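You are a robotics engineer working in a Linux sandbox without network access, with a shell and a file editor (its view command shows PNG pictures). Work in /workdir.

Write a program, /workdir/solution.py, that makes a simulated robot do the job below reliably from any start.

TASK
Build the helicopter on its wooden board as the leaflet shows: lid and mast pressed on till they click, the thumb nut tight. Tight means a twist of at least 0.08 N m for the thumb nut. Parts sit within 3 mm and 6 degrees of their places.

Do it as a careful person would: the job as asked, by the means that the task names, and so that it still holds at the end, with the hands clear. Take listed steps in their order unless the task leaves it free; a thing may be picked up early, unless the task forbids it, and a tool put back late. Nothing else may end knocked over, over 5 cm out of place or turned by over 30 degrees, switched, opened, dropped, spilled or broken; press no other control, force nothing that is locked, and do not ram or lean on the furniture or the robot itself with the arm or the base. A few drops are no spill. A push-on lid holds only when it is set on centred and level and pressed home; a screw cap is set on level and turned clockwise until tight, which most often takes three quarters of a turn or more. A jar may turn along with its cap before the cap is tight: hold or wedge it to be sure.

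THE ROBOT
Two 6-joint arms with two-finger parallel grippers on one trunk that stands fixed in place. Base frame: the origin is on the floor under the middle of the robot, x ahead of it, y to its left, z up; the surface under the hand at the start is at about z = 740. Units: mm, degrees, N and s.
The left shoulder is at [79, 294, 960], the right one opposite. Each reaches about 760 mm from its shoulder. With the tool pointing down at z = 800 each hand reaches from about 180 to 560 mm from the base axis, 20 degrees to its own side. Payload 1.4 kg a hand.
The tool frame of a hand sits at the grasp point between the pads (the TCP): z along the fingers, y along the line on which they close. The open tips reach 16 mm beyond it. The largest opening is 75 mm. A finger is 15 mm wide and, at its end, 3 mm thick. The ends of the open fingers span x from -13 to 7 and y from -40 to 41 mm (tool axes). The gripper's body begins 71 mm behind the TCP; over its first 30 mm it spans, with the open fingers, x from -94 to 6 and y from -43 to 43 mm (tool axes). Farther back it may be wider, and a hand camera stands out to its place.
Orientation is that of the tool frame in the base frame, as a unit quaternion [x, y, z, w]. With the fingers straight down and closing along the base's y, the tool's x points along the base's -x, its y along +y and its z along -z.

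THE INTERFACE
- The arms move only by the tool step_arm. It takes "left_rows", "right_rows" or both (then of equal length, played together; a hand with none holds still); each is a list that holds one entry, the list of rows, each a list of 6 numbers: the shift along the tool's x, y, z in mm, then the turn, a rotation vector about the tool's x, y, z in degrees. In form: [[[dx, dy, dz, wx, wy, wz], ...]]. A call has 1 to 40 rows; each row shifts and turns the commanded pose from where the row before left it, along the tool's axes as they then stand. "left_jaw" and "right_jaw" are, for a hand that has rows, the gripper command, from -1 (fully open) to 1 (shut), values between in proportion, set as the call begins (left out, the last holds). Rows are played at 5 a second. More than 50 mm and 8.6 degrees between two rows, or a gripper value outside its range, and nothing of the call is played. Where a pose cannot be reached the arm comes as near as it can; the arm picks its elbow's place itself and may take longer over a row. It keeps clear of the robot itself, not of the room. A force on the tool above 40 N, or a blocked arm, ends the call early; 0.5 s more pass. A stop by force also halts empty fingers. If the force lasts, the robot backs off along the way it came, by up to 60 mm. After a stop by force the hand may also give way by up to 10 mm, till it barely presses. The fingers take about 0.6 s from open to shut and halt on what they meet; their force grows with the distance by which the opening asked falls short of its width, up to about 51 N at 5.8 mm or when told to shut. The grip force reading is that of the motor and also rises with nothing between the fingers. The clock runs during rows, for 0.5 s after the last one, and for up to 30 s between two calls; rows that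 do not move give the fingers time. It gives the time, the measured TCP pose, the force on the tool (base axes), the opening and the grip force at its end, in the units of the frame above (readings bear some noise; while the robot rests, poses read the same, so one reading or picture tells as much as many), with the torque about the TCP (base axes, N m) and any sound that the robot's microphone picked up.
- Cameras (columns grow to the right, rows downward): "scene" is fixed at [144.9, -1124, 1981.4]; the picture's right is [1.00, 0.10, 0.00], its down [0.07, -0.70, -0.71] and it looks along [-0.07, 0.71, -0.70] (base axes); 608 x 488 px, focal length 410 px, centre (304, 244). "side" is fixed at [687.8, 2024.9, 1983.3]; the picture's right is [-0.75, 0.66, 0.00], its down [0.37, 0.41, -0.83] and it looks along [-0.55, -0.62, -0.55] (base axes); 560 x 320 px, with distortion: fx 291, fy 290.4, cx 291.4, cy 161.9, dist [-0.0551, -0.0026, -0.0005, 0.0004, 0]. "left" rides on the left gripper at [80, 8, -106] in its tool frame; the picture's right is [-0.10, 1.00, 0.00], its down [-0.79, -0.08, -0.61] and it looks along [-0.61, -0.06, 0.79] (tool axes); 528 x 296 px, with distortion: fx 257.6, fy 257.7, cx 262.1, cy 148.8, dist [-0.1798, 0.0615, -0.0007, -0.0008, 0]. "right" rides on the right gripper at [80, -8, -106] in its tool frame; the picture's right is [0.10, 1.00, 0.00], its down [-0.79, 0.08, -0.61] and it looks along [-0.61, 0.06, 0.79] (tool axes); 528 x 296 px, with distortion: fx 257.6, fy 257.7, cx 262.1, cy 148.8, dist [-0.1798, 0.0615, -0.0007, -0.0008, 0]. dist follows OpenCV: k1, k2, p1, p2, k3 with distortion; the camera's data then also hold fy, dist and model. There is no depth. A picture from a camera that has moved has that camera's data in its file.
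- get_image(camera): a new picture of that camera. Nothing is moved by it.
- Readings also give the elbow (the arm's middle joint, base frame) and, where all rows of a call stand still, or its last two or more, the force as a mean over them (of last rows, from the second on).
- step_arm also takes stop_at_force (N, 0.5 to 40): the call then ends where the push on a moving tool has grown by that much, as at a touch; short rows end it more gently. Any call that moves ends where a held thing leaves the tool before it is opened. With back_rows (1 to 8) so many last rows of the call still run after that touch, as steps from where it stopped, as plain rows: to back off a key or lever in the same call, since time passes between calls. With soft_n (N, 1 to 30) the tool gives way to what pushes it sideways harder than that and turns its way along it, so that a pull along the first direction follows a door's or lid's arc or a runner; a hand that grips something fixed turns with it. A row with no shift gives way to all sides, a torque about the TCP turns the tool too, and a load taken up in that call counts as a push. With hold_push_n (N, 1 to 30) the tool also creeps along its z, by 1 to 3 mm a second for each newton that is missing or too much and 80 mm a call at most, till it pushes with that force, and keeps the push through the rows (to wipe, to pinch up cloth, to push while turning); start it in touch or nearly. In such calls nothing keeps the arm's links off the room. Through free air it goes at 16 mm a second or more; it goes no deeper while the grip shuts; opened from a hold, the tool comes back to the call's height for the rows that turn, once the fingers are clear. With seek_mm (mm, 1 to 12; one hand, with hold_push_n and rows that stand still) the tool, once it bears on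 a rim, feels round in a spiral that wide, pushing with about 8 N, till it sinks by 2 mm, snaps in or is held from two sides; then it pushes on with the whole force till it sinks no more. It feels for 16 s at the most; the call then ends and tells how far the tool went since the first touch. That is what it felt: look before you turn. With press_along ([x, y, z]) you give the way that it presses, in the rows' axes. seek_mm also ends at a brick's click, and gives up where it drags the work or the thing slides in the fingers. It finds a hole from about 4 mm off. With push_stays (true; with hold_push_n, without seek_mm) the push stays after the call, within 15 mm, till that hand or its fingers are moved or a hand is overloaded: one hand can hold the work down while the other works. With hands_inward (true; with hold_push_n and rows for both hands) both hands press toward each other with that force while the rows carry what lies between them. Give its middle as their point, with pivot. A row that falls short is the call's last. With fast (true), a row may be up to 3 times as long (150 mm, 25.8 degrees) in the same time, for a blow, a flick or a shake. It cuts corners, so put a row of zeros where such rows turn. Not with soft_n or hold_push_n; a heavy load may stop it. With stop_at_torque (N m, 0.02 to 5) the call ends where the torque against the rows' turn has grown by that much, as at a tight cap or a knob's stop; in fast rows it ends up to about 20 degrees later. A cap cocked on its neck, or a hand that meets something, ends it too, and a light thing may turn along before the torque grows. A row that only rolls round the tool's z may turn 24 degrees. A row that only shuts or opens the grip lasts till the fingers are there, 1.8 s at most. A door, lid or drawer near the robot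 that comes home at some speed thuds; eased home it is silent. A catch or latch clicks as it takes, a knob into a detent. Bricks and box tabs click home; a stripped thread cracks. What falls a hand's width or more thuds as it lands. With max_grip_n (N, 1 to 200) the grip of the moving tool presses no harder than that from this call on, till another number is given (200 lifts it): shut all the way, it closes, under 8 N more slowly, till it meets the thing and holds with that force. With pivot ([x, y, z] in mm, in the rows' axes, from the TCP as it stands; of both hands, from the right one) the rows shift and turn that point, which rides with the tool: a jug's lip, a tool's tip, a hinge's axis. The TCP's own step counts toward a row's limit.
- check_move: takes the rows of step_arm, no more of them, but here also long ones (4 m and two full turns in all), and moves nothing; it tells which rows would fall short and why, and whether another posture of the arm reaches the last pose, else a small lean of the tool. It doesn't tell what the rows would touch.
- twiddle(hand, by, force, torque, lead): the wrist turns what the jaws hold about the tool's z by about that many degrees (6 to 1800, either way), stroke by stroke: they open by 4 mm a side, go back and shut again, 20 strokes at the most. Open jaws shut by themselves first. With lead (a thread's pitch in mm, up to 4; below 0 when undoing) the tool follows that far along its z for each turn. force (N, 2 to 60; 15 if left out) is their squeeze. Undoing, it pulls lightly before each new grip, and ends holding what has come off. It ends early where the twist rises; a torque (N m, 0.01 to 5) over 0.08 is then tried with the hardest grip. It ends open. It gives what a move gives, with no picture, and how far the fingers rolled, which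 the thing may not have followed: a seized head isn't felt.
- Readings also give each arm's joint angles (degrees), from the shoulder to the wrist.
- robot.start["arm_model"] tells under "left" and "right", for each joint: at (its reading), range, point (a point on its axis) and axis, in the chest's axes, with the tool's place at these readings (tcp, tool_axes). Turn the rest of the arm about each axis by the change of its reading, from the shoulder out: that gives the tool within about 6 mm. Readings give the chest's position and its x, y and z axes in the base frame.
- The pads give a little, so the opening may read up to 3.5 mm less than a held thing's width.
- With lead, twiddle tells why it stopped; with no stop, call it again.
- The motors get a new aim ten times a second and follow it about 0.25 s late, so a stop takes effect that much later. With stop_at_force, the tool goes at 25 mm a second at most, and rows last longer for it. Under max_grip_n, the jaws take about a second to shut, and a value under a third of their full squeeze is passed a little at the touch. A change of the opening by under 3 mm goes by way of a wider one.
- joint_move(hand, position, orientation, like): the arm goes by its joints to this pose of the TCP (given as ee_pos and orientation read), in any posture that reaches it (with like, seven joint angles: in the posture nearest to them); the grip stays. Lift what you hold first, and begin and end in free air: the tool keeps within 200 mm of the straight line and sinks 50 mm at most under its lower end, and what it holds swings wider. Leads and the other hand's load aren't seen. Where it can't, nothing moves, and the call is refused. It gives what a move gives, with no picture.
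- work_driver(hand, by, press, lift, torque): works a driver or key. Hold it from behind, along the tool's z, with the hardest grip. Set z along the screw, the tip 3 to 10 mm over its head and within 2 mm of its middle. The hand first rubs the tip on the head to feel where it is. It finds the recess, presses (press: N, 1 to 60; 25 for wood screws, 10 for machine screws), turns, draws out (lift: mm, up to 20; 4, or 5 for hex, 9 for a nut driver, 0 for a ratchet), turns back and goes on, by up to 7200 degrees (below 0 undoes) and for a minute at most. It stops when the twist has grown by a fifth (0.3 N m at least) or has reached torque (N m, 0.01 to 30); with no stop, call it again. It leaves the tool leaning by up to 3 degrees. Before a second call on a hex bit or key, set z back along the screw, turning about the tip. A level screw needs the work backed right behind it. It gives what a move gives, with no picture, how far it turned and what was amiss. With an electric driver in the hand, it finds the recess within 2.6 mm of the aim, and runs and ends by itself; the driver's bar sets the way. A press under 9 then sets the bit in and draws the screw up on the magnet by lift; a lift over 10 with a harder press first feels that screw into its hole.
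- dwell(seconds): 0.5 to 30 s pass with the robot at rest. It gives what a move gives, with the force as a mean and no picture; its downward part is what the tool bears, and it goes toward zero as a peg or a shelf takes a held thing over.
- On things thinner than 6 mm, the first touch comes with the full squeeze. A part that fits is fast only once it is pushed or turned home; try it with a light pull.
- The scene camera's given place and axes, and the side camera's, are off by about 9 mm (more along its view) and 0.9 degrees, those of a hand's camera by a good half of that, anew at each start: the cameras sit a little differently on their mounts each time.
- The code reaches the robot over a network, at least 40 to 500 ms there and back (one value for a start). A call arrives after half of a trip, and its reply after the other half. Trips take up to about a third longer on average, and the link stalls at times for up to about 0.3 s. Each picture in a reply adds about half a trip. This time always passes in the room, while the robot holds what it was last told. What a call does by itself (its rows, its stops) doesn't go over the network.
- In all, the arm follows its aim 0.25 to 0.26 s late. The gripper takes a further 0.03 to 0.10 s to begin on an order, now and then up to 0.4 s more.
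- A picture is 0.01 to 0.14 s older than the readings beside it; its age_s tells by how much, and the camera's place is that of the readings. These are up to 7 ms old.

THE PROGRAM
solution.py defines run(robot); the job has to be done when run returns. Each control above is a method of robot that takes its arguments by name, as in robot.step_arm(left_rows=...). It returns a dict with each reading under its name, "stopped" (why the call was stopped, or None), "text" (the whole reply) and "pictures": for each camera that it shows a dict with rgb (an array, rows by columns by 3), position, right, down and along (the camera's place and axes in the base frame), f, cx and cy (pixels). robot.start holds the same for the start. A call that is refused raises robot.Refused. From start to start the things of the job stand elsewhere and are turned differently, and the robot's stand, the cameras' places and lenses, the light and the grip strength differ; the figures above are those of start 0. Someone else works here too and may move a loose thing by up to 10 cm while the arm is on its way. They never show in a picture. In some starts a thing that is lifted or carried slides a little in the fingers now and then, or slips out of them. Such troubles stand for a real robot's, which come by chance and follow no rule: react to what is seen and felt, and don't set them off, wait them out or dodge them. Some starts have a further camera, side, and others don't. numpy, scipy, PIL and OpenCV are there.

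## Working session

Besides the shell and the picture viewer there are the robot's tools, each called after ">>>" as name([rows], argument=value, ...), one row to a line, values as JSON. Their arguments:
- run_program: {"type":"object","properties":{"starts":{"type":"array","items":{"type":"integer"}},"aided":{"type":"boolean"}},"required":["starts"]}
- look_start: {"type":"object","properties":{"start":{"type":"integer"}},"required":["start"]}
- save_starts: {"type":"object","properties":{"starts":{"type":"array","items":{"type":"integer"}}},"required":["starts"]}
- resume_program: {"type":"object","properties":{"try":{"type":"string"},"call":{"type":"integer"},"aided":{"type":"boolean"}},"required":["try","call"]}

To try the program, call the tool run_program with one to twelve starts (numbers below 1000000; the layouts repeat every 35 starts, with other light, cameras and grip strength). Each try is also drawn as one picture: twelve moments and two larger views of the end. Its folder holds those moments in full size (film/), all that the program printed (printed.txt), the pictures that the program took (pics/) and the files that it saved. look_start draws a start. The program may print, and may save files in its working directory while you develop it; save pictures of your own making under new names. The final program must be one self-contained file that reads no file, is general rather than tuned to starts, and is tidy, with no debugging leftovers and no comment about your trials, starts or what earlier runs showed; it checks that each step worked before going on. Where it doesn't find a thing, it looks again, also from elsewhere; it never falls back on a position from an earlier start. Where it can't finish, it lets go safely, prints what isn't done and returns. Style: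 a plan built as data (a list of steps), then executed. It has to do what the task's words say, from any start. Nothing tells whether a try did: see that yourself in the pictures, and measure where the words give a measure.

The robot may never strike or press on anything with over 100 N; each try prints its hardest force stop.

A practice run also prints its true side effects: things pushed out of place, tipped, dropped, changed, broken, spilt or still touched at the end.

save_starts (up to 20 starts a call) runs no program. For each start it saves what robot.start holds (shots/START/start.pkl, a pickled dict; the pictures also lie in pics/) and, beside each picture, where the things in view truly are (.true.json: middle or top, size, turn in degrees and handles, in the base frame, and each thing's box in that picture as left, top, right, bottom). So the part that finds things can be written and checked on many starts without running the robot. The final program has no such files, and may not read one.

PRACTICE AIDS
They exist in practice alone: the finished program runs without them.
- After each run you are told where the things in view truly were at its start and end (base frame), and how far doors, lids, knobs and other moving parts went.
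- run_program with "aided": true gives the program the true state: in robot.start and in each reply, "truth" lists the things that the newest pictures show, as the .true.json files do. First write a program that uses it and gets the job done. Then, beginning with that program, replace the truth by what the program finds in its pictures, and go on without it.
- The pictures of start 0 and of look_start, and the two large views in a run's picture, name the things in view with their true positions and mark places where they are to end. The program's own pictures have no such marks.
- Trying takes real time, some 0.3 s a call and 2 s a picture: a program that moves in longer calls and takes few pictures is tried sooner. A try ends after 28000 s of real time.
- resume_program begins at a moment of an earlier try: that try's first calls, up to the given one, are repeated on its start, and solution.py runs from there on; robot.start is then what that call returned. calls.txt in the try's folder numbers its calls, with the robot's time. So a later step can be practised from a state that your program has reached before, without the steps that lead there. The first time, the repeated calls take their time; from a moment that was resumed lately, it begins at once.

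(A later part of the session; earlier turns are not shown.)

```bash
cd /workdir; cat src/e_kin.py src/f_world.py src/g_arm.py
```

```text
# ---------------------------------------------------------------- kinematics

JOINTS = [0, 1, 3, 4, 5, 6]
SQUARE = np.array([0.0, 0.0, 90.0, 90.0, 90.0, 0.0])
STIFFNESS = np.array([400.0, 360.0, 500.0, 17.0, 17.0, 17.0])  # N m per radian
BEAM = Shape([], [box(266, 900, 792, 858, 32)])
TRUNK = Shape([], [BEAM.corners, drum(45, 850, 1500, n=8), *(drum(58, 850, 1000, 60, y, n=10) for y in (300, -300))], skin=12.0)


class Chain:
    """An arm's joints as the readings tell them."""

    def __init__(self, start, hand):
        model = start["arm_model"][hand]
        chest = pose(start["chest position"], np.array(start["chest axes"]).T)
        self.zero = np.array(model["at"])[JOINTS]
        self.low, self.high = np.array(model["range"])[JOINTS].T
        self.low[2] = 14.0  # the arm is straight here
        self.point = apply(chest, np.array(model["point"])[JOINTS])
        self.axis = unit(np.array(model["axis"])[JOINTS] @ chest[:3, :3].T)
        self.tool = chest @ pose(model["tcp"], Rotation.from_matrix(np.array(model["tool_axes"]).T).as_matrix())
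        self.tool, (self.point, self.axis) = self.forward(SQUARE), self.joints(SQUARE)
        self.zero = SQUARE
        self.wrist = np.r_[self.point[5, :2], self.point[4, 2]]
        self.wrist_in_tool = apply(inv(self.tool), self.wrist)
        shoulder, elbow, pitch, yaw = self.point[1:5]
        self.links = [Shape([], [np.vstack([ball(*b) for b in balls])], skin=25.0) for balls in (
            ((42, shoulder), (42, elbow)),
            ((42, elbow), (38, elbow + (60, 0, 45)), (52, pitch)),
            ((52, pitch), (47, yaw + 10 * X), (42, self.wrist - 8 * UP)))]

    def moves(self, q):
        """How each link has moved from where it is at the zero angles."""
        out = [np.eye(4)]
        for point, axis, angle in zip(self.point, self.axis, q - self.zero):
            R = turn(axis * angle)
            out.append(out[-1] @ pose(point - R @ point, R))
        return np.array(out[1:])

    def forward(self, q):
        return self.moves(q)[-1] @ self.tool

    def joints(self, q):
        M = self.moves(q)
        return np.einsum("nij,nj->ni", M[:, :3, :3], self.point) + M[:, :3, 3], np.einsum("nij,nj->ni", M[:, :3, :3], self.axis)

    def jacobian(self, q):
        """The tool's step, in its own axes, for a degree of each joint."""
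        T, (points, axes) = self.forward(q), self.joints(q)
        return np.c_[np.radians(np.cross(axes, T[:3, 3] - points)) @ T[:3, :3], axes @ T[:3, :3]].T

    def torques(self, q, point, force):
        """What a force at a point does to each joint, in N m."""
        points, axes = self.joints(q)
        return (np.cross(point - points, force) * axes).sum(1) / 1000

    def weight(self, q):
        """The torque of the arm's own weight on each joint."""
        P, A = self.joints(q)
        places = np.array([P[0], (P[1] + P[2]) / 2, (P[2] + P[3]) / 2, P[4], P[5], apply(self.forward(q), (-43, 0, -90))])
        masses = np.triu(np.ones((6, 6))) * (0, 1.2, 1.0, 0.4, 0.4, 0.7)
        return (np.cross(masses @ places - masses.sum(1)[:, None] * P, -9.81 * UP) * A).sum(1) / 1000

    def inverse(self, T):
        """Joint angles, elbow up, for a tool pose or a stack of them; not a number where the arm is too short."""
        P, A = self.point, self.axis
        x, y, z = np.moveaxis(T[..., :3, :3] @ self.wrist_in_tool + T[..., :3, 3] - P[0], -1, 0)
        swing = np.arctan2(y, x)
        R = T[..., :3, :3] @ self.tool[:3, :3].T
        cos, sin = np.cos(swing)[..., None], np.sin(swing)[..., None]
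        out, across = cos * R[..., 0, :] + sin * R[..., 1, :], cos * R[..., 1, :] - sin * R[..., 0, :]
        side, roll = np.arcsin(np.clip(-across[..., 2], -1, 1)), np.arctan2(across[..., 0], across[..., 1])
        pitch = np.arctan2(out[..., 2], R[..., 2, 2])
        upper, fore, hand = (v[2] + 1j * v[0] for v in (P[2] - P[1], P[3] - P[2], self.wrist - P[3]))
        span = z + P[0, 2] - P[1, 2] + 1j * (np.hypot(x, y) + P[0, 0] - P[1, 0]) - hand * np.exp(1j * pitch)
        a, b, c = abs(upper), abs(fore), np.abs(span)
        with np.errstate(invalid="ignore"):
            shoulder = np.angle(span / upper) - np.arccos((a * a + c * c - b * b) / (2 * a * c))
            elbow = np.arccos((c * c - a * a - b * b) / (2 * a * b)) - np.angle(fore / upper)
        turns = [swing * A[0, 2], shoulder, elbow, pitch - shoulder - elbow, side * A[4, 0], roll * A[5, 2]]
        return SQUARE + wrap(np.degrees(np.stack(turns, -1)))

    def margin(self, q):
        """Degrees left to the nearest end of a joint's travel, or to where the arm's posture would flip."""
        low, high = np.maximum(self.low, (-100, -50, 0, -180, 15, -180)), np.minimum(self.high, (100, 180, 180, 180, 165, 180))
        return np.nan_to_num(np.minimum(q - low, high - q).min(-1), nan=-90)


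# ---------------------------------------------------------------- estimation

STATES = 200


class Room:
    """The root of all frames. It keeps the covariance of their errors, as a Kalman filter does."""
    T = np.eye(4)

    def __init__(self):
        self.room, self.frames, self.P = self, [], np.zeros((STATES, STATES))

    def slope(self):
        return np.zeros((6, STATES))

    def enrol(self, frame, count):
        first = sum(len(f.slots) for f in self.frames)
        self.frames.append(frame)
        return np.arange(first, first + count)

    def mix(self, slots, rows, noise=0.0):
        """Makes the errors in the slots a linear mix of all errors, and adds fresh noise to them."""
        self.P[slots] = rows @ self.P
        self.P[:, slots] = self.P @ rows.T
        self.P[np.ix_(slots, slots)] += noise


class Frame:
    """An estimated pose that rides on another."""

    def __init__(self, parent, local, sigma):
        self.room = parent.room
        self.slots = self.room.enrol(self, len(sigma))
        self.put(parent, local, sigma)

    @property
    def T(self):
        return self.parent.T @ self.local

    def put(self, parent, local, sigma):
        self.parent, self.local = parent, local
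        self.room.mix(self.slots, np.zeros((len(sigma), STATES)), np.diag(np.square(sigma)))

    def own_slope(self):
        return np.eye(6)

    def slope(self):
        """The frame's step, in its own axes, for each of the errors."""
        H = carry(self.local) @ self.parent.slope()
        H[:, self.slots] += self.own_slope()
        return H

    def correct(self, step):
        self.local = self.local @ step_of(step)

    def seen_from(self, other):
        T = inv(other.T) @ self.T
        return T, self.slope() - carry(T) @ other.slope()

    def doubt(self, other):
        H = self.seen_from(other)[1]
        return H @ self.room.P @ H.T

    def ride(self, parent):
        """Stays where it is, and from now on moves with the new parent."""
        self.local, H = self.seen_from(parent)
        self.parent = parent
        self.room.mix(self.slots, H)

    def rename(self, twin):
        """Takes for its frame another one in which it looks the same."""
        self.room.mix(self.slots, carry(twin) @ np.eye(STATES)[self.slots])
        self.local = self.local @ twin

    def loosen(self, sigma, about=np.eye(4)):
        """Allows that it has moved a little, in the axes of a pose within its own frame."""
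        C = carry(inv(about)) * sigma
        self.room.P[np.ix_(self.slots, self.slots)] += C @ C.T

    def unroll(self, degrees, point, axis):
        """Allows that it has turned a little about an axis within its own frame."""
        step = degrees * np.r_[np.radians(np.cross(point, axis)), axis]
        self.room.P[np.ix_(self.slots, self.slots)] += np.outer(step, step)

    def observe(self, other, T, info, pull=0.0):
        """Takes in what is known, in information form, of its step from the pose T within the other frame."""
        P, done = self.room.P, np.zeros(STATES)
        for _ in range(2):
            now, H = self.seen_from(other)
            gain = P @ H.T @ np.linalg.inv(np.eye(6) + info @ H @ P @ H.T)
            step = gain @ (pull + info @ (H @ done - gap(T, now))) - done
            for frame in self.room.frames:
                frame.correct(step[frame.slots])
            done += step
        P = P - gain @ info @ H @ P
        self.room.P = (P + P.T) / 2

    def pin(self, other, T, sigma, about=np.eye(4)):
        """Takes in that it lies at T within the other frame, so closely in the axes of a pose within its own."""
        C = carry(about) / np.array(sigma)[:, None]
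        self.observe(other, T, C.T @ C)


class Tool(Frame):
    """Where a tool truly is. The readings miss the joints' zeros, their sag, and play that changes as the arm moves."""
    ZEROS, SAG = (1, 1, 1, 3, 3, 3), (0.3, 0.3, 2, 2)
    PLAY = np.array([0.15, 0.08, 0.08, 0.15, 0.2, 0.2, 0.4, 0.4, 0.4, 0.1, 0.1, 0.1])

    def __init__(self, room, chain, q):
        self.chain, self.q, self.errors = chain, q, np.zeros(22)
        self.foot = pose(chain.point[0])
        base = Frame(room, self.foot, (8, 8, 6, 0.6, 0.6, 0.1))
        super().__init__(base, self.model(q), np.r_[self.ZEROS, self.SAG, self.PLAY])

    def bend(self, q):
        """By how much the joints differ from their readings."""
        return self.errors[:6] + np.r_[0, self.errors[6:10], 0] * self.chain.weight(q) + self.errors[10:16]

    def model(self, q):
        return inv(self.foot) @ self.chain.forward(q + self.bend(q)) @ step_of(self.errors[16:])

    def own_slope(self):
        J = self.chain.jacobian(self.q + self.bend(self.q))
        return np.c_[J, (J * self.chain.weight(self.q))[:, 1:5], J, np.eye(6)]

    def correct(self, step):
        self.errors += step
        self.local = self.model(self.q)

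    def read(self, q, jolt=0.0):
        change = np.abs(q - self.q)
        keep = np.full(12, np.exp(-change.max() / 15 - jolt))
        keep[0] *= np.exp(-change[0] / 0.7)
        slots = self.slots[10:]
        self.room.mix(slots, keep[:, None] * np.eye(STATES)[slots], np.diag((1 - keep ** 2) * self.PLAY ** 2))
        self.errors[10:] *= keep
        self.q, self.local = q, self.model(q)

    def at(self, q):
        return self.parent.T @ self.model(q)

    def roughly_for(self, T):
        """About the joint readings that put the tool at a pose, or at each of a stack of poses."""
        return self.chain.inverse(self.foot @ inv(self.parent.T) @ T @ inv(step_of(self.errors[16:]))) - self.errors[:6]

    def readings_for(self, T):
        true = self.roughly_for(T) + self.errors[:6]
        return true if np.isnan(true).any() else true - self.bend(true - self.bend(true))


class Thing(Frame):
    def __init__(self, room, name):
        super().__init__(room, np.eye(4), np.zeros(6))
        self.name, self.kind, self.shape = name, KINDS[name], KINDS[name].shape
        self.known = self.built = False
        self.relays = 0
        self.lift = 25.0 if self.kind.stands else 35.0  # how far it is lifted straight up

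    def lies_at(self, T, mm, degrees):
        """It stands upright on the table, about there."""
        self.put(self.room, T, (mm, mm, 0.15, 0.1, 0.1, degrees if self.kind.period else 0))
        self.known = True


# ---------------------------------------------------------------- arms


class Trouble(Exception):
    """Something did not go as planned."""


def reading(reply, hand):
    return pose(reply[hand + "_ee_pos"], Rotation.from_quat(reply[hand + "_orientation"]).as_matrix())


def camera_pose(picture):
    return pose(picture["position"], Rotation.from_matrix(np.c_[picture["right"], picture["down"], picture["along"]]).as_matrix())


class Arm:
    """An arm with its gripper and camera. It aims at true poses, by way of the joint readings that they take."""

    def __init__(self, robot, room, hand):
        start = robot.start
        self.robot, self.hand, self.chain = robot, hand, Chain(start, hand)
        self.command, self.lead = reading(start, hand), np.zeros(6)  # the lead is what the command needs over the reading
        self.in_step = True  # whether the robot's own commanded pose is known to be this one
        self.tool = Tool(room, self.chain, self.chain.inverse(self.command))
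        self.mount = inv(self.command) @ camera_pose(start["pictures"][hand])
        self.camera = Frame(self.tool, self.mount, (3.5, 3.5, 6, 0.5, 0.5, 0.5))
        self.view = View(start["pictures"][hand], self.camera.T)
        self.opening, self.load, self.hold, self.heard = start[hand + "_gripper_width"], None, None, ""
        self.failures = []  # tool poses at which a grasp or a fit has failed
        self.outward = np.sign(self.chain.point[0, 1])
        self.home = pose((270, 440 * self.outward, 1010), turn((0, 0, 35 * self.outward)) @ DOWN)

    @property
    def q(self):
        return self.tool.q

    def read(self, T):
        q = self.chain.inverse(T)
        if not np.isnan(q).any():
            self.tool.read(q)

    def picture(self):
        picture = self.robot.get_image(camera=self.hand)["pictures"][self.hand]
        self.read(camera_pose(picture) @ inv(self.mount))
        self.view = View(picture, self.camera.T)
        return self.view

    def play(self, path, opening=None, rest=1, learn=0.6, **options):
        """Commands joint readings, one for each row. In free air it learns from where the arm comes to rest."""
        if not (self.chain.margin(np.reshape(path, (-1, 6))) > -3).all():
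            raise Trouble(f"the {self.hand} arm cannot reach")
        if opening is not None:
            options[self.hand + "_jaw"] = float(np.clip(1 - 2 * opening / WIDEST, -1, 1))
        rows = []
        for q in path:
            start, self.command = self.command, self.chain.forward(q) @ step_of(self.lead)
            count = int((np.linalg.norm(gap(start, self.command).reshape(2, 3), axis=1) / (49, 8.4)).max()) + 1
            poses = [blend(start, self.command, k / count) for k in range(count + 1)]
            rows += [gap(A, B).tolist() for A, B in zip(poses, poses[1:])]
        rows += [[0.0] * 6] * rest
        for first in range(0, len(rows), 40):
            reply = self.robot.step_arm(**{self.hand + "_rows": [rows[first:first + 40]]}, **options)
            now = reading(reply, self.hand)
            self.read(now)
            self.opening, self.force = reply[self.hand + "_gripper_width"], np.array(reply[self.hand + "_ft_force"])
            self.heard += str(reply.get("heard", ""))
            why = reply["stopped"] or next((value for key, value in reply.items() if "out of reach" in key), None)
            if why:
                self.command, self.lead, self.in_step = now, np.zeros(6), False
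                raise Trouble(f"the {self.hand} arm was stopped: {why}")
        lag = gap(now, self.command)
        if learn and not self.in_step:
            self.command, self.in_step = now, norm(self.force) < 8
        elif learn and (norm(lag[:3]) > 12 or norm(lag[3:]) > 4):
            self.in_step = False
            raise Trouble(f"the {self.hand} arm is held back by {norm(lag[:3]):.0f} mm")
        else:
            self.lead += learn * (lag - self.lead)

    def steer(self, stops, pace=1.0, **options):
        """Goes by way of joint readings, easing into and out of each."""
        path = []
        for here, there in zip([self.q, *stops], stops):
            if not self.chain.margin(there) > -3:
                raise Trouble(f"the {self.hand} arm cannot reach")
            line = [self.chain.forward(here + s * (there - here)) for s in np.linspace(0, 1, 7)]
            steps = np.array([gap(A, B) for A, B in zip(line, line[1:])]).reshape(6, 2, 3)
            count = int(np.ceil(max((6 * np.linalg.norm(steps, axis=2) / (42, 7.5)).max(), np.abs(there - here).max() / 8) / pace))
            speeds = np.r_[0.3, 0.7, np.ones(count - 2), 0.7, 0.3] if count > 1 else np.ones(1)
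            path += [here + s * (there - here) for s in np.cumsum(speeds) / speeds.sum()]
        self.lead *= 0.3
        self.play(path, **options)

    def glide(self, T, stride=8.0, **options):
        """Moves the tool in a straight line, by so many millimetres for each row."""
        start, miss = self.tool.T, gap(self.tool.T, T)
        count = int(max(norm(miss[:3]), 3 * norm(miss[3:])) / stride) + 1
        self.play([self.tool.readings_for(blend(start, T, (k + 1) / count)) for k in range(count)], **options)

    def settle(self, T, within=1.2):
        """Glides to a pose, and nudges the tool if its pads come to rest too far off."""
        for _ in range(3):
            if norm(apply(self.tool.T, PAD) - apply(T, PAD)) > within or norm(gap(self.tool.T, T)[3:]) > 1.5:
                self.glide(T)

    def wiggle(self, start, rise, sway=2.2):
        """Moves up or down from a pose while swaying to all sides, so that a part on a peg or rod does not bind."""
        lean = start[:3, 2] * (1, 1, 0)
        forth = unit(lean + 0.01 * X)
        sways = [s * sway * way for way in (forth, np.cross(UP, forth)) for s in (1, 0, -1, 0)]
        count = 4 * int(np.ceil(max(abs(rise) / 6, 2)))
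        shifts = [rise * (k + 1) / count * UP + np.sign(rise) * 2 * lean + sways[k % 8] for k in range(count)]
        self.play([self.tool.readings_for(shifted(start, d)) for d in shifts], learn=0)

    def bearing(self, point, force):
        """How far the joints must be commanded past where they stand, to push at a point with a force."""
        return np.degrees(self.chain.torques(self.q, point, force) / STIFFNESS)

    def jaws(self, opening, force=200):
        self.play([], opening, rest=4, learn=0, max_grip_n=force)

    def links(self, q):
        shift = self.tool.parent.T @ inv(self.tool.foot)
        return list(zip(self.chain.links, shift @ self.chain.moves(q + self.tool.errors[:6])[1:4]))

    def bodies(self):
        """All that moves with the arm, as it stands."""
        return gripper(self.tool.T, self.opening) + self.links(self.q) + ([(self.load.shape, self.load.T)] if self.load else [])

    def strain(self, T):
        """A cost for each of a stack of tool poses, which grows toward the ends of the joints' travel."""
        margin = self.chain.margin(self.tool.roughly_for(T))
        return np.where(margin > 5, (np.maximum(24 - margin, 0) / 12) ** 2, np.inf)

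    def room_at(self, T, opening, obstacles, load=(), reach=20.0):
        """How much room the arm has, up to the reach, with its tool at a pose. The load is in the tool's frame."""
        q = self.tool.roughly_for(T)
        if not self.chain.margin(q) > -2:
            return -1.0
        hand, links = gripper(T, opening) + [(shape, T @ local) for shape, local in load], self.links(q)
        reach = min(reach, *(apply(P, shape.corners)[:, 2].min() - TABLE for shape, P in hand + links[2:]))
        trunk = [(TRUNK, self.tool.parent.T @ inv(self.tool.foot))]
        for bodies, others in ((hand + links, obstacles), (hand + links[2:], trunk), (hand, links[:1])):
            reach = clearance(bodies, others, reach) if reach > 0 else -1.0
        return reach
```

```bash
cd /workdir; cat src/h_bench.py src/i_route.py
```

```text
# ---------------------------------------------------------------- looking and travelling

INVENTORY = ["board", "holder", "leaflet", "fuselage", "lid", "mast", "red rotor", "blue rotor", "panel", "nut"] + 2 * ["cell", "spacer"] + 4 * ["leg"]
MATCHED, SURPRISING = 0.3, 40.0
REACHING = np.array([1, 1, 1, 0.6, 0.5, 0.4])  # how far each joint swings the hand, compared with the first


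class Bench:
    """Both arms and all things."""

    def __init__(self, robot):
        self.room = Room()
        self.arms = [Arm(robot, self.room, hand) for hand in ("left", "right")]
        self.things = [Thing(self.room, name) for name in INVENTORY]
        self.board, self.holder, self.leaflet = self.things[:3]

    def other(self, arm):
        return self.arms[1 - self.arms.index(arm)]

    def holding(self, thing):
        return next((arm for arm in self.arms if arm.load is thing), None)

    def resting(self, *but):
        return [t for t in self.things if t.known and t not in but and not self.holding(t)]

    def note_spread(self):
        """Notes how far the things spread in x and y, since the table reaches at least that far."""
        feet = np.vstack([apply(t.T, t.shape.corners[t.shape.corners[:, 2] < 6]) for t in self.resting(self.leaflet)])
        self.spread = np.array([feet.min(0), feet.max(0)])[:, :2]

    def fixtures(self, *but):
        return [(t.shape, t.T) for t in self.resting(*but)]

    def screens(self, arm, thing, T, opening):
        """All that may hide a thing from the camera of an arm whose tool is at T."""
        arms = [(*body, 1.5) for body in gripper(T, opening)[:1] + self.other(arm).bodies()[:5]] + [(BEAM, np.eye(4), 12)]
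        return arms + [(t.shape, t.T, 0.3) for t in self.things if t.known and t is not thing]

    def fit(self, arm, thing):
        """Fits a thing in the arm's last picture and takes it in if it matches. None tells that too little of it shows."""
        view, expected = arm.view, thing.T
        view.T = arm.camera.T
        leeway = carry(pose(-thing.shape.middle)) * (0.8, 0.8, 0.8, 0.3, 0.3, 0.5)
        fit = Fit(view, thing.shape, expected, thing.doubt(arm.camera) + leeway @ leeway.T, self.screens(arm, thing, arm.tool.T, arm.opening))
        if fit.seen < 18:
            return None
        if fit.match < MATCHED or fit.surprise > SURPRISING:
            return False
        keep = np.r_[np.ones(5), thing.kind.period > 0]
        thing.observe(arm.camera, inv(view.T) @ expected, fit.info * np.outer(keep, keep), fit.pull * keep)
        return True

    def study(self, arm, *wanted):
        """Fits the things in the arm's last picture, the best known first. Tells for each wanted one whether it is there."""
        near = [t for t in self.things if t.known and t is not self.leaflet
                and (t in wanted or norm(t.T[:3, 3] - arm.view.T[:3, 3]) < 400 + t.shape.radius)]
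        found = {t: self.fit(arm, t) for t in sorted(near, key=lambda t: np.trace(t.doubt(self.room)) / t.shape.radius ** 2)}
        return [found.get(t) for t in wanted]

    def look(self, arm, *wanted):
        arm.picture()
        return self.study(arm, *wanted)

    def learn_mount(self, arm):
        """Finds the open fingers in the arm's last picture, which tells how its camera sits."""
        for _ in range(2):
            arm.view.T = arm.camera.T
            expected = arm.tool.T
            fit = Fit(arm.view, jaws(round(arm.opening)), expected, arm.tool.doubt(arm.camera))
            if fit.match > MATCHED:
                arm.tool.observe(arm.camera, inv(arm.view.T) @ expected, fit.info, fit.pull)
                return

    def path(self, arm, T, opening, spare=18.0):
        """Joint readings by way of which the arm gets to a tool pose with room to spare, or None."""
        obstacles = self.fixtures() + self.other(arm).bodies()
        load = [(arm.load.shape, arm.load.local)] if arm.load else []
        ends, rng = np.array([arm.q, arm.tool.readings_for(T)]), np.random.default_rng(0)
        if not arm.chain.margin(ends[1]) > 0:
            return None
        rooms = np.array([arm.room_at(arm.tool.at(q), opening, obstacles, load) for q in ends])
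        if rooms[1] < 0.5:
            return None

        def free(q):
            needed = min(spare, *(rooms - 1 + np.abs(q - ends).max(1) * spare / 26))
            return needed < 0 or arm.room_at(arm.tool.at(q), opening, obstacles, load, needed) >= needed

        def clear(A, B):
            shares = np.linspace(0, 1, int(np.abs((B - A) * REACHING).max() * 6 / spare) + 3)[1:-1]
            return all(free(A + s * (B - A)) for s in rng.permutation(shares))

        stops = [arm.tool.readings_for(arm.home)] + [np.r_[q[0], -15, 85, 75, 90, q[5]] for q in ends]
        for q in ends:
            tool = arm.tool.at(q)
            inward = unit((arm.chain.point[0] - tool[:3, 3]) * (1, 1, 0))
            stops += [arm.tool.roughly_for(shifted(tool, up * UP + pull * inward)) for up in (35, 90, 170) for pull in (-50, 0, 50, 120)]
            stops += [arm.tool.roughly_for(backed(tool, d)) for d in (50, 120)]
        shares = np.clip(rng.uniform(-0.5, 1.5, (60, 6)), 0, 1)
        stops += list(ends[0] + shares * (ends[1] - ends[0]) + rng.normal((0, -10, -10, 0, 0, 0), 12, (60, 6)))
        stops = np.vstack([ends, *(q for q in stops if arm.chain.margin(q) > 4)])
        lengths, good = np.linalg.norm((stops[:, None] - stops) * REACHING, axis=2) + 8, {(0, 0), (1, 1)}
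        for _ in range(400):
            before, route = dijkstra(lengths, indices=0, return_predecessors=True)[1], [1]
            while route[0] > 0:
                route.insert(0, before[route[0]])
            if route[0] < 0:
                break
            for a, b in [*zip(route, route), *zip(route, route[1:])]:
                if (a, b) in good or (free(stops[a]) if a == b else clear(stops[a], stops[b])):
                    good.add((a, b))
                else:
                    lengths[slice(None) if a == b else a, b] = np.inf
                    break
            else:
                return list(stops[route[1:]])
        return None

    def travel(self, arm, T, opening=None):
        """Takes the tool to a pose through free air; the other arm makes way if it has to."""
        width = arm.opening if opening is None else opening
        path = self.path(arm, T, width)
        if path is None and not self.other(arm).load and T is not arm.home:
            self.park(self.other(arm))
            path = self.path(arm, T, width)
        path = path or self.path(arm, T, width, 8.0)
        if path is None:
            raise Trouble(f"the {arm.hand} arm finds no free way")
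        self.follow(arm, path, opening)

    def follow(self, arm, path, opening):
        """Goes along a path. The jaws move on the way, or at its end if they have no room where it begins."""
        cramped = opening is not None and arm.room_at(arm.tool.T, max(opening, arm.opening), self.fixtures(), reach=4) < 4
        arm.steer(path, 0.7 if arm.load else 1.0, rest=2, opening=None if cramped else opening)
        if cramped:
            arm.jaws(opening)

    def park(self, arm):
        if norm(gap(arm.tool.T, arm.home)) > 30:
            self.travel(arm, arm.home)

    def watch(self, arm, point, subjects, across, keep_off):
        """Takes an empty hand to where its camera shows the subjects well, looking at a point from across a direction."""
        view, cameras, costs = copy.copy(arm.view), [], []
        for distance, heading, rise, roll in itertools.product((185, 225, 275, 340), range(0, 360, 15), (12, 22, 34, 48, 62), (-35, 0, 35)):
            sight = turn((0, 0, heading)) @ turn((0, rise, 0)) @ X
            level = unit(np.cross(UP, sight))
            R = np.c_[level, np.cross(sight, level), sight] @ turn((0, 0, roll)) @ turn((-12, 0, 0))
            cameras.append(pose(point - distance * sight, R))
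            costs.append(distance / 90 + 3 * (unit(sight[:2]) @ unit(across[:2])) ** 2 + abs(rise - 28) / 30 + abs(roll) / 150)
        tools = np.array(cameras) @ inv(arm.camera.local)
        costs = costs + 0.5 * arm.strain(tools)
        obstacles, best = self.fixtures() + self.other(arm).bodies() + keep_off, []
        for k in np.argsort(costs):
            if costs[k] > min(best, default=(20,))[0]:
                break
            if arm.room_at(tools[k], WIDEST, obstacles, reach=30) >= 25:
                view.T = cameras[k]
                shown = [len(Edges(view, t.shape, t.T, self.screens(arm, t, tools[k], WIDEST), 150).P) for t in subjects]
                best.append((costs[k] + sum(60 / (n + 5) for n in shown), k))
        for _, k in sorted(best)[:4]:
            path = self.path(arm, tools[k], WIDEST)
            if path:
                self.follow(arm, path, WIDEST)
                return True
        return False


# ---------------------------------------------------------------- choosing grasps

APPROACH, HOVER = 45.0, 22.0  # how far from a grasp, and from a first touch, travel ends
TIGHT = 1.6

# How an arm holds a thing: the tool's pose on it, the width there, the axis in the tool about which it may roll,
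# and whether that is firm enough for fitting; then by how much it is turned in its place, and how far it is let slide.
Hold = collections.namedtuple("Hold", "cost arm grasp width spindle firm spin drop", defaults=(0, 0))


def crowding(room):
    return np.inf if room < TIGHT else (max(7 - room, 0) / 4) ** 2


def cheapest(bounds, extra, tries=400):
    """The index with the least bound plus extra cost, and that sum; the extra is worked out only where it can matter."""
    best = np.inf, None
    for flat_index in np.argsort(bounds, axis=None)[:tries]:
        index = np.unravel_index(flat_index, bounds.shape)
        if bounds[index] >= best[0] - 0.25:
            break
        best = min(best, (bounds[index] + extra(*index), index), key=lambda pair: pair[0])
    return best


class Options:
    """What each grasp of one arm on a thing costs, at the places where the thing is or may be."""

    def __init__(self, bench, arm, thing, step, goal, afresh=False, coming=()):
        self.arm, self.thing, self.step, self.kind = arm, thing, step, thing.kind
        self.fixtures, self.goals = bench.fixtures(thing) + list(coming), np.array(thing.kind.twins(goal))
        self.tower = [(shape, T) for shape, T in self.fixtures if T[2, 3] > TABLE + 95]
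        self.giver = None if afresh else bench.holding(thing)
        if self.giver is arm:
            self.grasps, self.width, self.spindle, self.firm = (np.array([v]) for v in (inv(thing.local), *arm.hold[3:6]))
            self.cost, self.taking = np.zeros((2, 1))
        else:
            kind = thing.kind
            self.grasps, self.width, self.spindle, self.firm, self.cost = kind.grasps, kind.width, kind.spindle, kind.firm, kind.cost
            self.taking = self.strain(thing.T, 0 if self.giver else thing.lift) + self.shunned(thing.T)
        self.fitting = np.where(self.firm, [self.strain(T, step.depth + HOVER) + self.lean(T) + self.shunned(T) for T in self.goals], np.inf)
        for name in ("take_room", "fit_room", "takers", "fitters"):
            setattr(self, name, functools.lru_cache(None)(getattr(self, name)))

    def lean(self, T):
        return (1 + (T @ self.grasps)[:, 2, 2]) * 3

    def shunned(self, T):
        """A cost for grasps that would put the tool near a pose at which it has failed before."""
        tools = T @ self.grasps
        return sum(4 * np.exp(-(((tools - failed)[:, :3] * (3, 3, 3, 0.025)) ** 2).sum((1, 2))) for failed in self.arm.failures)

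    def strain(self, T, lift, which=slice(None)):
        """The strain of the grasps with the thing at a pose or a stack of them, on the way in, and lifted."""
        tools = T[..., None, :, :] @ self.grasps[which]
        cost = self.arm.strain(tools)
        good = np.isfinite(cost)
        others = [tools[good] @ pose(-APPROACH * UP), pose(lift * UP) @ tools[good]]
        cost[good] = np.max([cost[good], *(0.5 * self.arm.strain(other) for other in others)], axis=0)
        return cost

    def own_room(self, g):
        return 0.0 if self.giver is self.arm else self.kind.grasp_room(g)

    def way_room(self, T, g, slack, obstacles):
        room = 7.0
        for d in (0, 15, APPROACH):
            if room >= TIGHT:
                room = self.arm.room_at(backed(T @ self.grasps[g], d), self.width[g] + slack, obstacles, reach=room)
        return room

    def take_room(self, g):
        if self.giver is self.arm or self.own_room(g):
            return self.own_room(g)
        if self.giver:
            return crowding(self.way_room(self.thing.T, g, PICK_SLACK, self.fixtures + self.giver.bodies()[:5]) - 2)
        return self.place_room(self.thing.T, g)

    def place_room(self, T, g):
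        """The cost of a grasp at a place away from the board; the arm should pass the mast and the rotors with room to spare."""
        cost, tool, room = crowding(self.way_room(T, g, PICK_SLACK, self.fixtures)), T @ self.grasps[g], 40.0
        if self.tower and np.isfinite(cost):
            for near in (tool, backed(tool, APPROACH), raised(tool, 50), raised(tool, 110)):
                room = clearance(gripper(near, self.width[g]) + self.arm.links(np.nan_to_num(self.arm.tool.roughly_for(near))), self.tower, room)
        return cost + ((40 - room) / 8) ** 2

    def fit_room(self, twin, g):
        """The cost of putting the thing in its place, and from how high above it the jaws let it slide down."""
        best, T = (np.inf, 0), self.goals[twin]
        entering = raised(T, self.step.depth) @ self.grasps[g]
        if not self.own_room(g) and self.arm.room_at(entering, self.width[g], self.fixtures, reach=2) >= TIGHT:
            for drop in (0, 3, 6, 9, 12, 16, 20, 25, 30):
                if drop <= self.step.drop and drop / 12 < best[0]:
                    best = min(best, (drop / 12 + crowding(self.way_room(raised(T, drop), g, RELEASE_SLACK, self.fixtures)), drop))
        return best

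    def hold(self, cost, g, *fitting):
        return Hold(cost, self.arm, self.grasps[g], self.width[g], self.spindle[g], self.firm[g], *fitting)

    def direct(self):
        """The best grasp that serves both for taking the thing and for fitting it."""
        cost, index = cheapest(self.fitting + self.taking + self.cost,
                               lambda twin, g: self.take_room(g) + (self.fit_room(twin, g)[0] if np.isfinite(self.take_room(g)) else 0), 3000)
        return self.hold(cost, index[1], index[0] * (self.kind.period or 15), self.fit_room(*index)[1]) if index else None

    def shortlist(self, bounds, extra, count=24, apart=0.19):
        """These options, some of their best grasps that differ well from each other, and the costs of those."""
        chosen, wanted = {}, np.isfinite(bounds)
        for g in np.argsort(bounds):
            if wanted[g] and len(chosen) < count and np.isfinite(extra(g)):
                chosen[g] = bounds[g] + extra(g)
                wanted &= np.abs((self.grasps - self.grasps[g])[:, :3] * (1, 1, 1, 0.02)).max((1, 2)) > apart
        return self, np.array(list(chosen), int), np.array(list(chosen.values()))

    def takers(self):
        return self.shortlist(self.taking + self.cost, self.take_room, *(() if self.kind.stands else (80, 0.33)))

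    def fitters(self):
        return self.shortlist(self.fitting.min(0) + self.cost, lambda g: self.fit_room(self.fitting[:, g].argmin(), g)[0])

    def carriers(self):
        """Grasps from which the thing can be passed on."""
        mixed = np.random.default_rng(0).random(len(self.cost))
        askew = np.abs(self.spindle[:, 2]) if not self.kind.stands else 0
        return self.shortlist(np.where(askew < 0.6, self.cost / 4 + mixed, np.inf), self.own_room, 48, 0.45)


def table_places(bench, thing, coming):
    """Free places on the table, within the spread of the things as they stood at first."""
    corner, cell = np.array([-100.0, -1000.0]), 4.0
    free = np.ones((500, 350), np.uint8)
    for shape, T in bench.fixtures(thing) + list(coming):
        cv2.fillConvexPoly(free, cv2.convexHull(((apply(T, shape.corners)[:, :2] - corner) / cell).astype(np.int32)), 0)
    room = cell * cv2.distanceTransform(free, cv2.DIST_L2, 5)
    (x0, y0), (x1, y1) = np.clip(bench.spread + [[22], [-22]], (215, -560), (560, 560))
    places = np.array([flat(x, y, TABLE, yaw) for x in np.arange(x0, x1, 30) for y in np.arange(y0, y1, 35)
                       for yaw in range(0, thing.kind.period or 1, 15)])
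    outline = np.c_[thing.shape.skin[::8], np.ones(len(thing.shape.skin[::8]))]
    u, v = ((places[:, :2] @ outline.T - corner[:, None]) / cell).astype(int).transpose(1, 0, 2)
    return places[room[v, u].min(1) > 28]


def air_places():
    turns = Rotation.random(250, random_state=0).as_matrix()
    return np.array([pose((x, y, z), R) @ pose((-45, 0, -60)) for x, y, z in ((270, 0, 930), (330, 0, 1000), (250, 0, 1040)) for R in turns])


@functools.lru_cache(None)
def hands_apart(grasp, width, other_grasp, other_width):
    """The room between two hands on one thing, also while one of them comes or goes."""
    A, B = (np.frombuffer(g).reshape(4, 4) for g in (grasp, other_grasp))
    room = 20.0
    for a, b in ((0, 0), (0, 25), (25, 0)):
        if room > 12:
            room = clearance(gripper(backed(A, a), width + PICK_SLACK), gripper(backed(B, b), other_width + PICK_SLACK), room)
    return room


def relay_bounds(givers, takers, places):
    """The least cost for each place, each grasp of a first shortlist and each of a second."""
    (first, a, a_cost), (second, b, b_cost) = givers, takers
    lift = 25 * first.kind.stands
    bounds = (first.strain(places, lift, a) + a_cost)[:, :, None] + (second.strain(places, lift, b) + b_cost)[:, None] + 4
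    if not first.kind.stands:
        for i, j in np.argwhere(np.isfinite(bounds).any(0)):
            room = hands_apart(first.grasps[a[i]].tobytes(), first.width[a[i]], second.grasps[b[j]].tobytes(), second.width[b[j]])
            bounds[:, i, j] += crowding(room - 13)
    return bounds


def relay(givers, takers, places):
    """From two shortlists: the best grasp of a first arm, a place to bring the thing to, and the grasp that takes it on there."""
    (first, a, _), (second, b, _) = givers, takers

    @functools.lru_cache(None)
    def room(options, place, g):
        return options.place_room(places[place], g)

    def extra(place, i, j):
        cost = room(first, place, a[i]) + room(second, place, b[j])
        if np.isfinite(cost) and not first.kind.stands:
            tool = places[place] @ first.grasps[a[i]]
            giver = gripper(tool, first.width[a[i]]) + first.arm.links(first.arm.tool.roughly_for(tool))
            cost += crowding(second.way_room(places[place], b[j], PICK_SLACK, giver) - 5)
        return cost

    cost, index = cheapest(relay_bounds(givers, takers, places), extra, 3000)
    return index and (first.hold(cost, a[index[1]]), places[index[0]], second.hold(cost, b[index[2]]))


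def leading_to(options, takers, places):
    """A shortlist of grasps from which one of another shortlist can take over."""
    _, grasps, costs = options.carriers()
    costs = relay_bounds((options, grasps, costs), takers, places).min((0, 2), initial=np.inf)
    best = np.argsort(costs)[:min(14, np.isfinite(costs).sum())]
    return options, grasps[best], costs[best]


def next_move(bench, thing, step, goal, coming=()):
    """The grasp with which the thing goes on; unless it goes straight to its goal, also where and how it is taken over.
    The coming bodies are those that will have been built up before it goes there."""
    options = [Options(bench, arm, thing, step, goal) for arm in bench.arms]
    giver, stands = bench.holding(thing), thing.kind.stands
    afresh = {o: Options(bench, o.arm, thing, step, goal, True, coming) if o.arm is giver or coming else o for o in options}
    direct = [(afresh[o] if coming else o).direct() for o in options if not (giver and (coming or stands and giver is not o.arm))]
    moves = [(hold._replace(cost=hold.cost - 4 * (hold.arm is giver)), None, None) for hold in direct if hold]
    if min((hold.cost for hold, *_ in moves), default=np.inf) > 8 + 20 * thing.relays:
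        places = table_places(bench, thing, coming) if stands else air_places()
        pairs = [(a, b) for a in options for b in options if giver in (None, a.arm) and (stands or a is not b)]
        onward = {o: afresh[o].fitters() for o in options}
        for _ in range(3):
            moves += filter(None, [relay(a.takers(), onward[b], places) for a, b in pairs])
            if moves:
                break
            onward = {a: afresh[a].carriers() if stands else leading_to(afresh[a], onward[b], places) for a, b in (options, options[::-1])}
    if not moves:
        raise Trouble(f"no grasp of the {thing.name} is within reach")
    return min(moves, key=lambda move: move[0].cost)
```

```bash
cd /workdir; cat src/j_find.py src/l_main.py
```

```text
# ---------------------------------------------------------------- finding things

HUES = {"red": (-10, 10), "orange": (6, 23), "wood": (22, 40), "yellow": (35, 60), "green": (110, 150), "blue": (205, 235)}
SEARCHED = np.array([[165.0, -660.0], [850.0, 660.0]])


class Scan:
    """A picture, made ready for a search for things that stand on the table."""

    def __init__(self, view, screens):
        self.view, self.screens = view, screens
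        low, high = view.rgb.min(2), view.rgb.max(2)
        white = np.median(view.rgb[(low > 0.8 * high) & (high >= np.percentile(high, 55)) | (high == high.max())], axis=0)
        hue, saturation, value = cv2.split(cv2.cvtColor((view.rgb / white).astype(np.float32), cv2.COLOR_RGB2HSV))
        self.colours = {name: (np.abs(wrap(hue - (a + b) / 2)) < (b - a) / 2) & (saturation > 0.28) & (value > 0.22)
                        for name, (a, b) in HUES.items()}
        busy, pale = cv2.GaussianBlur(view.edge_map(0).max(0), (0, 0), 7) > 0.025, (saturation < 0.2) & (value > 0.42)
        self.colours.update(pale=pale, light=pale & busy & (value > 0.6), dim=(saturation < 0.3) & busy & (value < 0.9),
                            dark=(saturation < 0.45) & (value < 0.5))
        pixels = np.mgrid[1:view.size[1]:3, 1:view.size[0]:3][::-1].transpose(1, 2, 0)
        hidden = view.hidden(view.on_plane(pixels, TABLE + 2), screens).reshape(pixels.shape[:2]).astype(np.uint8)
        self.open = cv2.resize(cv2.dilate(hidden, np.ones((3, 3))), tuple(view.size), interpolation=cv2.INTER_NEAREST) == 0

    def pixels(self, P):
        """The columns and rows of points, and which of them show."""
        uv = self.view.project(P)
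        u, v = np.moveaxis(np.clip(uv + 0.5, 0, self.view.size - 1).astype(np.int32), -1, 0)
        return u, v, self.view.inside(uv) & self.open[v, u]

    def colour_share(self, marks, places, R):
        """For a thing at each of the places, the least share of any of its marks that has the right colour."""
        shares = [np.ones(len(places))]
        for colour, points in marks:
            u, v, shown = self.pixels(places[:, None] + points @ R.T)
            shares.append(np.where(shown, self.colours[colour][v, u], 0.55).mean(1))
        return np.min(shares, axis=0)

    def edge_strength(self, kind, places, R, reach):
        """For a thing at each of the places, how clear the edges on its top are, and which of them show."""
        P, tangent = kind.shape.P[kind.probes] @ R.T, kind.shape.tangent[kind.probes] @ R.T
        u, v, shown = self.pixels(places[:, None] + P)
        middles = places[:, None] + P.mean(0)
        C, run = apply(inv(self.view.T), middles), tangent @ self.view.T[:3, :3]
        run = run[:, :2] - run[:, 2:] * C[..., :2] / C[..., 2:]
        layer = np.round(np.arctan2(run[..., 0], -run[..., 1]) * 8 / np.pi).astype(int) % 8
        return self.view.edge_map(reach)[layer, v, u], shown

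    def proposals(self, kind):
        """The few poses on the table at which the picture looks most like a kind of thing."""
        radius = np.linalg.norm(kind.shape.corners[:, :2], axis=1).max()
        stride, reach = (2.0, 0) if radius < 15 else (3.0, 1) if radius < 70 else (5.0, 2)
        places = np.mgrid[SEARCHED[0, 0]:SEARCHED[1, 0]:stride, SEARCHED[0, 1]:SEARCHED[1, 1]:stride, TABLE:TABLE + 1].reshape(3, -1).T
        places = places[self.view.inside(self.view.project(places))]
        places = places[self.colour_share(kind.marks[:1], places, np.eye(3)) > 0.7]
        rows = [np.zeros((0, 4))]
        for yaw in np.linspace(0, kind.period, int(np.radians(kind.period) * radius / stride / 1.4) + 1, endpoint=False):
            R = turn((0, 0, yaw))
            share = self.colour_share(kind.marks[1:], places, R)
            strength, shown = self.edge_strength(kind, places[share > 0.58], R, reach)
            scores = np.where(shown, strength, 0.1).mean(1) + 0.1 * share[share > 0.58]
            rows.append(np.c_[scores, places[share > 0.58, :2], np.full(len(scores), yaw)])
        rows = np.vstack(rows)
        for _ in range(4):
            if len(rows):
                _, x, y, yaw = rows[rows[:, 0].argmax()]
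                yield flat(x, y, TABLE, yaw)
                alike = np.abs(wrap(rows[:, 3] - yaw, kind.period or 360)) < 30
                rows = rows[~alike | (np.hypot(rows[:, 1] - x, rows[:, 2] - y) > 15)]

    def fits(self, kind):
        """The fits that bear out a proposal, each with the pose that it began from; the best come first."""
        found = []
        for T in self.proposals(kind):
            sight = np.r_[kind.shape.middle - (inv(T) @ self.view.T)[:3, 3], 0, 0, 0]
            doubt = np.diag([2.0, 2.0, 1.0, 1.0, 1.0, 3.0]) ** 2 + np.outer(sight, sight) * 0.015 ** 2
            fit = Fit(self.view, kind.shape, T, doubt, self.screens)
            shown = self.edge_strength(kind, fit.T[None, :3, 3], fit.T[:3, :3], 0)[1].mean()
            share = self.colour_share(kind.marks, fit.T[None, :3, 3], fit.T[:3, :3])[0]
            found.append((fit.match, fit.seen, shown, share, T, fit))
        return found


# Where a left tool stands to look over its half of the table: x, y, z, heading, and lean away from the shoulder.
OUTLOOKS = [(340, 130, 960, -25, 0), (430, 80, 940, -25, 12), (215, 130, 935, -60, -10), (440, 300, 960, 0, 8),
            (225, 300, 940, 0, -16), (370, 470, 955, 15, 3), (190, 460, 940, 55, -12)]


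def outlook(arm, x, y, z, heading, lean):
    return pose((x, y * arm.outward, z), turn((0, 0, heading * arm.outward)) @ turn((0, -lean, 0)) @ DOWN)


def hang_legs(bench):
    for leg, y in zip(bench.things[-4:], HOLDER_PEGS):
        leg.put(bench.holder, flat(0, y, 0), (0.4, 0.4, 0.2, 0.5, 0.3, 1.5))
        leg.known = True


def survey(bench):
    for arm in bench.arms:
        bench.park(arm)
        arm.picture()
        bench.learn_mount(arm)
    for arm in bench.arms:
        for number, place in enumerate(OUTLOOKS):
            bench.travel(arm, outlook(arm, *place), WIDEST if number < 2 else 0)
            arm.picture()
            if number < 2:
                bench.learn_mount(arm)
            discover(bench, arm)
            bench.study(arm)
        bench.park(arm)
    bench.note_spread()


# ---------------------------------------------------------------- the plan

# A part goes to the pose `at` in the frame of its base. It first touches `depth` mm above that, and may slide the last `drop` mm.
Step = collections.namedtuple("Step", "part base at depth drop finish", defaults=(0, None))

ASSEMBLY = [
    Step("fuselage", "board", flat(0, 0, CRADLE_FLOOR, 90), 8),
    Step("cell", "fuselage", flat(11.8, 0, 4), 40, 20),
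    Step("cell", "fuselage", flat(-11.8, 0, 4), 40, 20),
    Step("lid", "fuselage", flat(0, 0, 38), 15, 0, "click"),
    *(Step("leg", "lid", flat(0, 0, 0, yaw) @ flat(PEG_RADIUS, 0, -60), 13, 6) for yaw in (-45, -135, 45, 135)),
    Step("mast", "lid", flat(0, 0, 22, -90), 14, 0, "click"),
    Step("red rotor", "mast", flat(0, 0, 32, -75), 92, 30),
    Step("spacer", "mast", flat(0, 0, 48), 76, 30),
    Step("blue rotor", "mast", flat(0, 0, 64, 35), 60, 30),
    Step("spacer", "mast", flat(0, 0, 80), 44, 25),
    Step("panel", "mast", flat(0, 0, 96), 28, 12),
    Step("nut", "mast", flat(0, 0, 112), 12, 0, "screw"),
]
PLAN = [(lay_out, step) for step in ASSEMBLY[-4:]] + [(build, step) for step in ASSEMBLY]


def carry_out(bench, action, step):
    troubles = 0
    for _ in range(16):
        try:
            if action(bench, step):
                return True
        except Trouble as trouble:
            print(f"Trouble: {trouble}.")
            troubles += 1
            if troubles > 4:
                break
    return False


def run(robot):
    bench = Bench(robot)
    survey(bench)
    for number, (action, step) in enumerate(PLAN):
        if not carry_out(bench, action, step) and action is build:
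            print("Not done:", ", ".join(left.part for _, left in PLAN[number:]))
            break
    else:
        print("The helicopter is built.")
    for arm in bench.arms:
        try:
            bench.park(arm)
        except Trouble as trouble:
            print(f"Trouble: {trouble}.")
```

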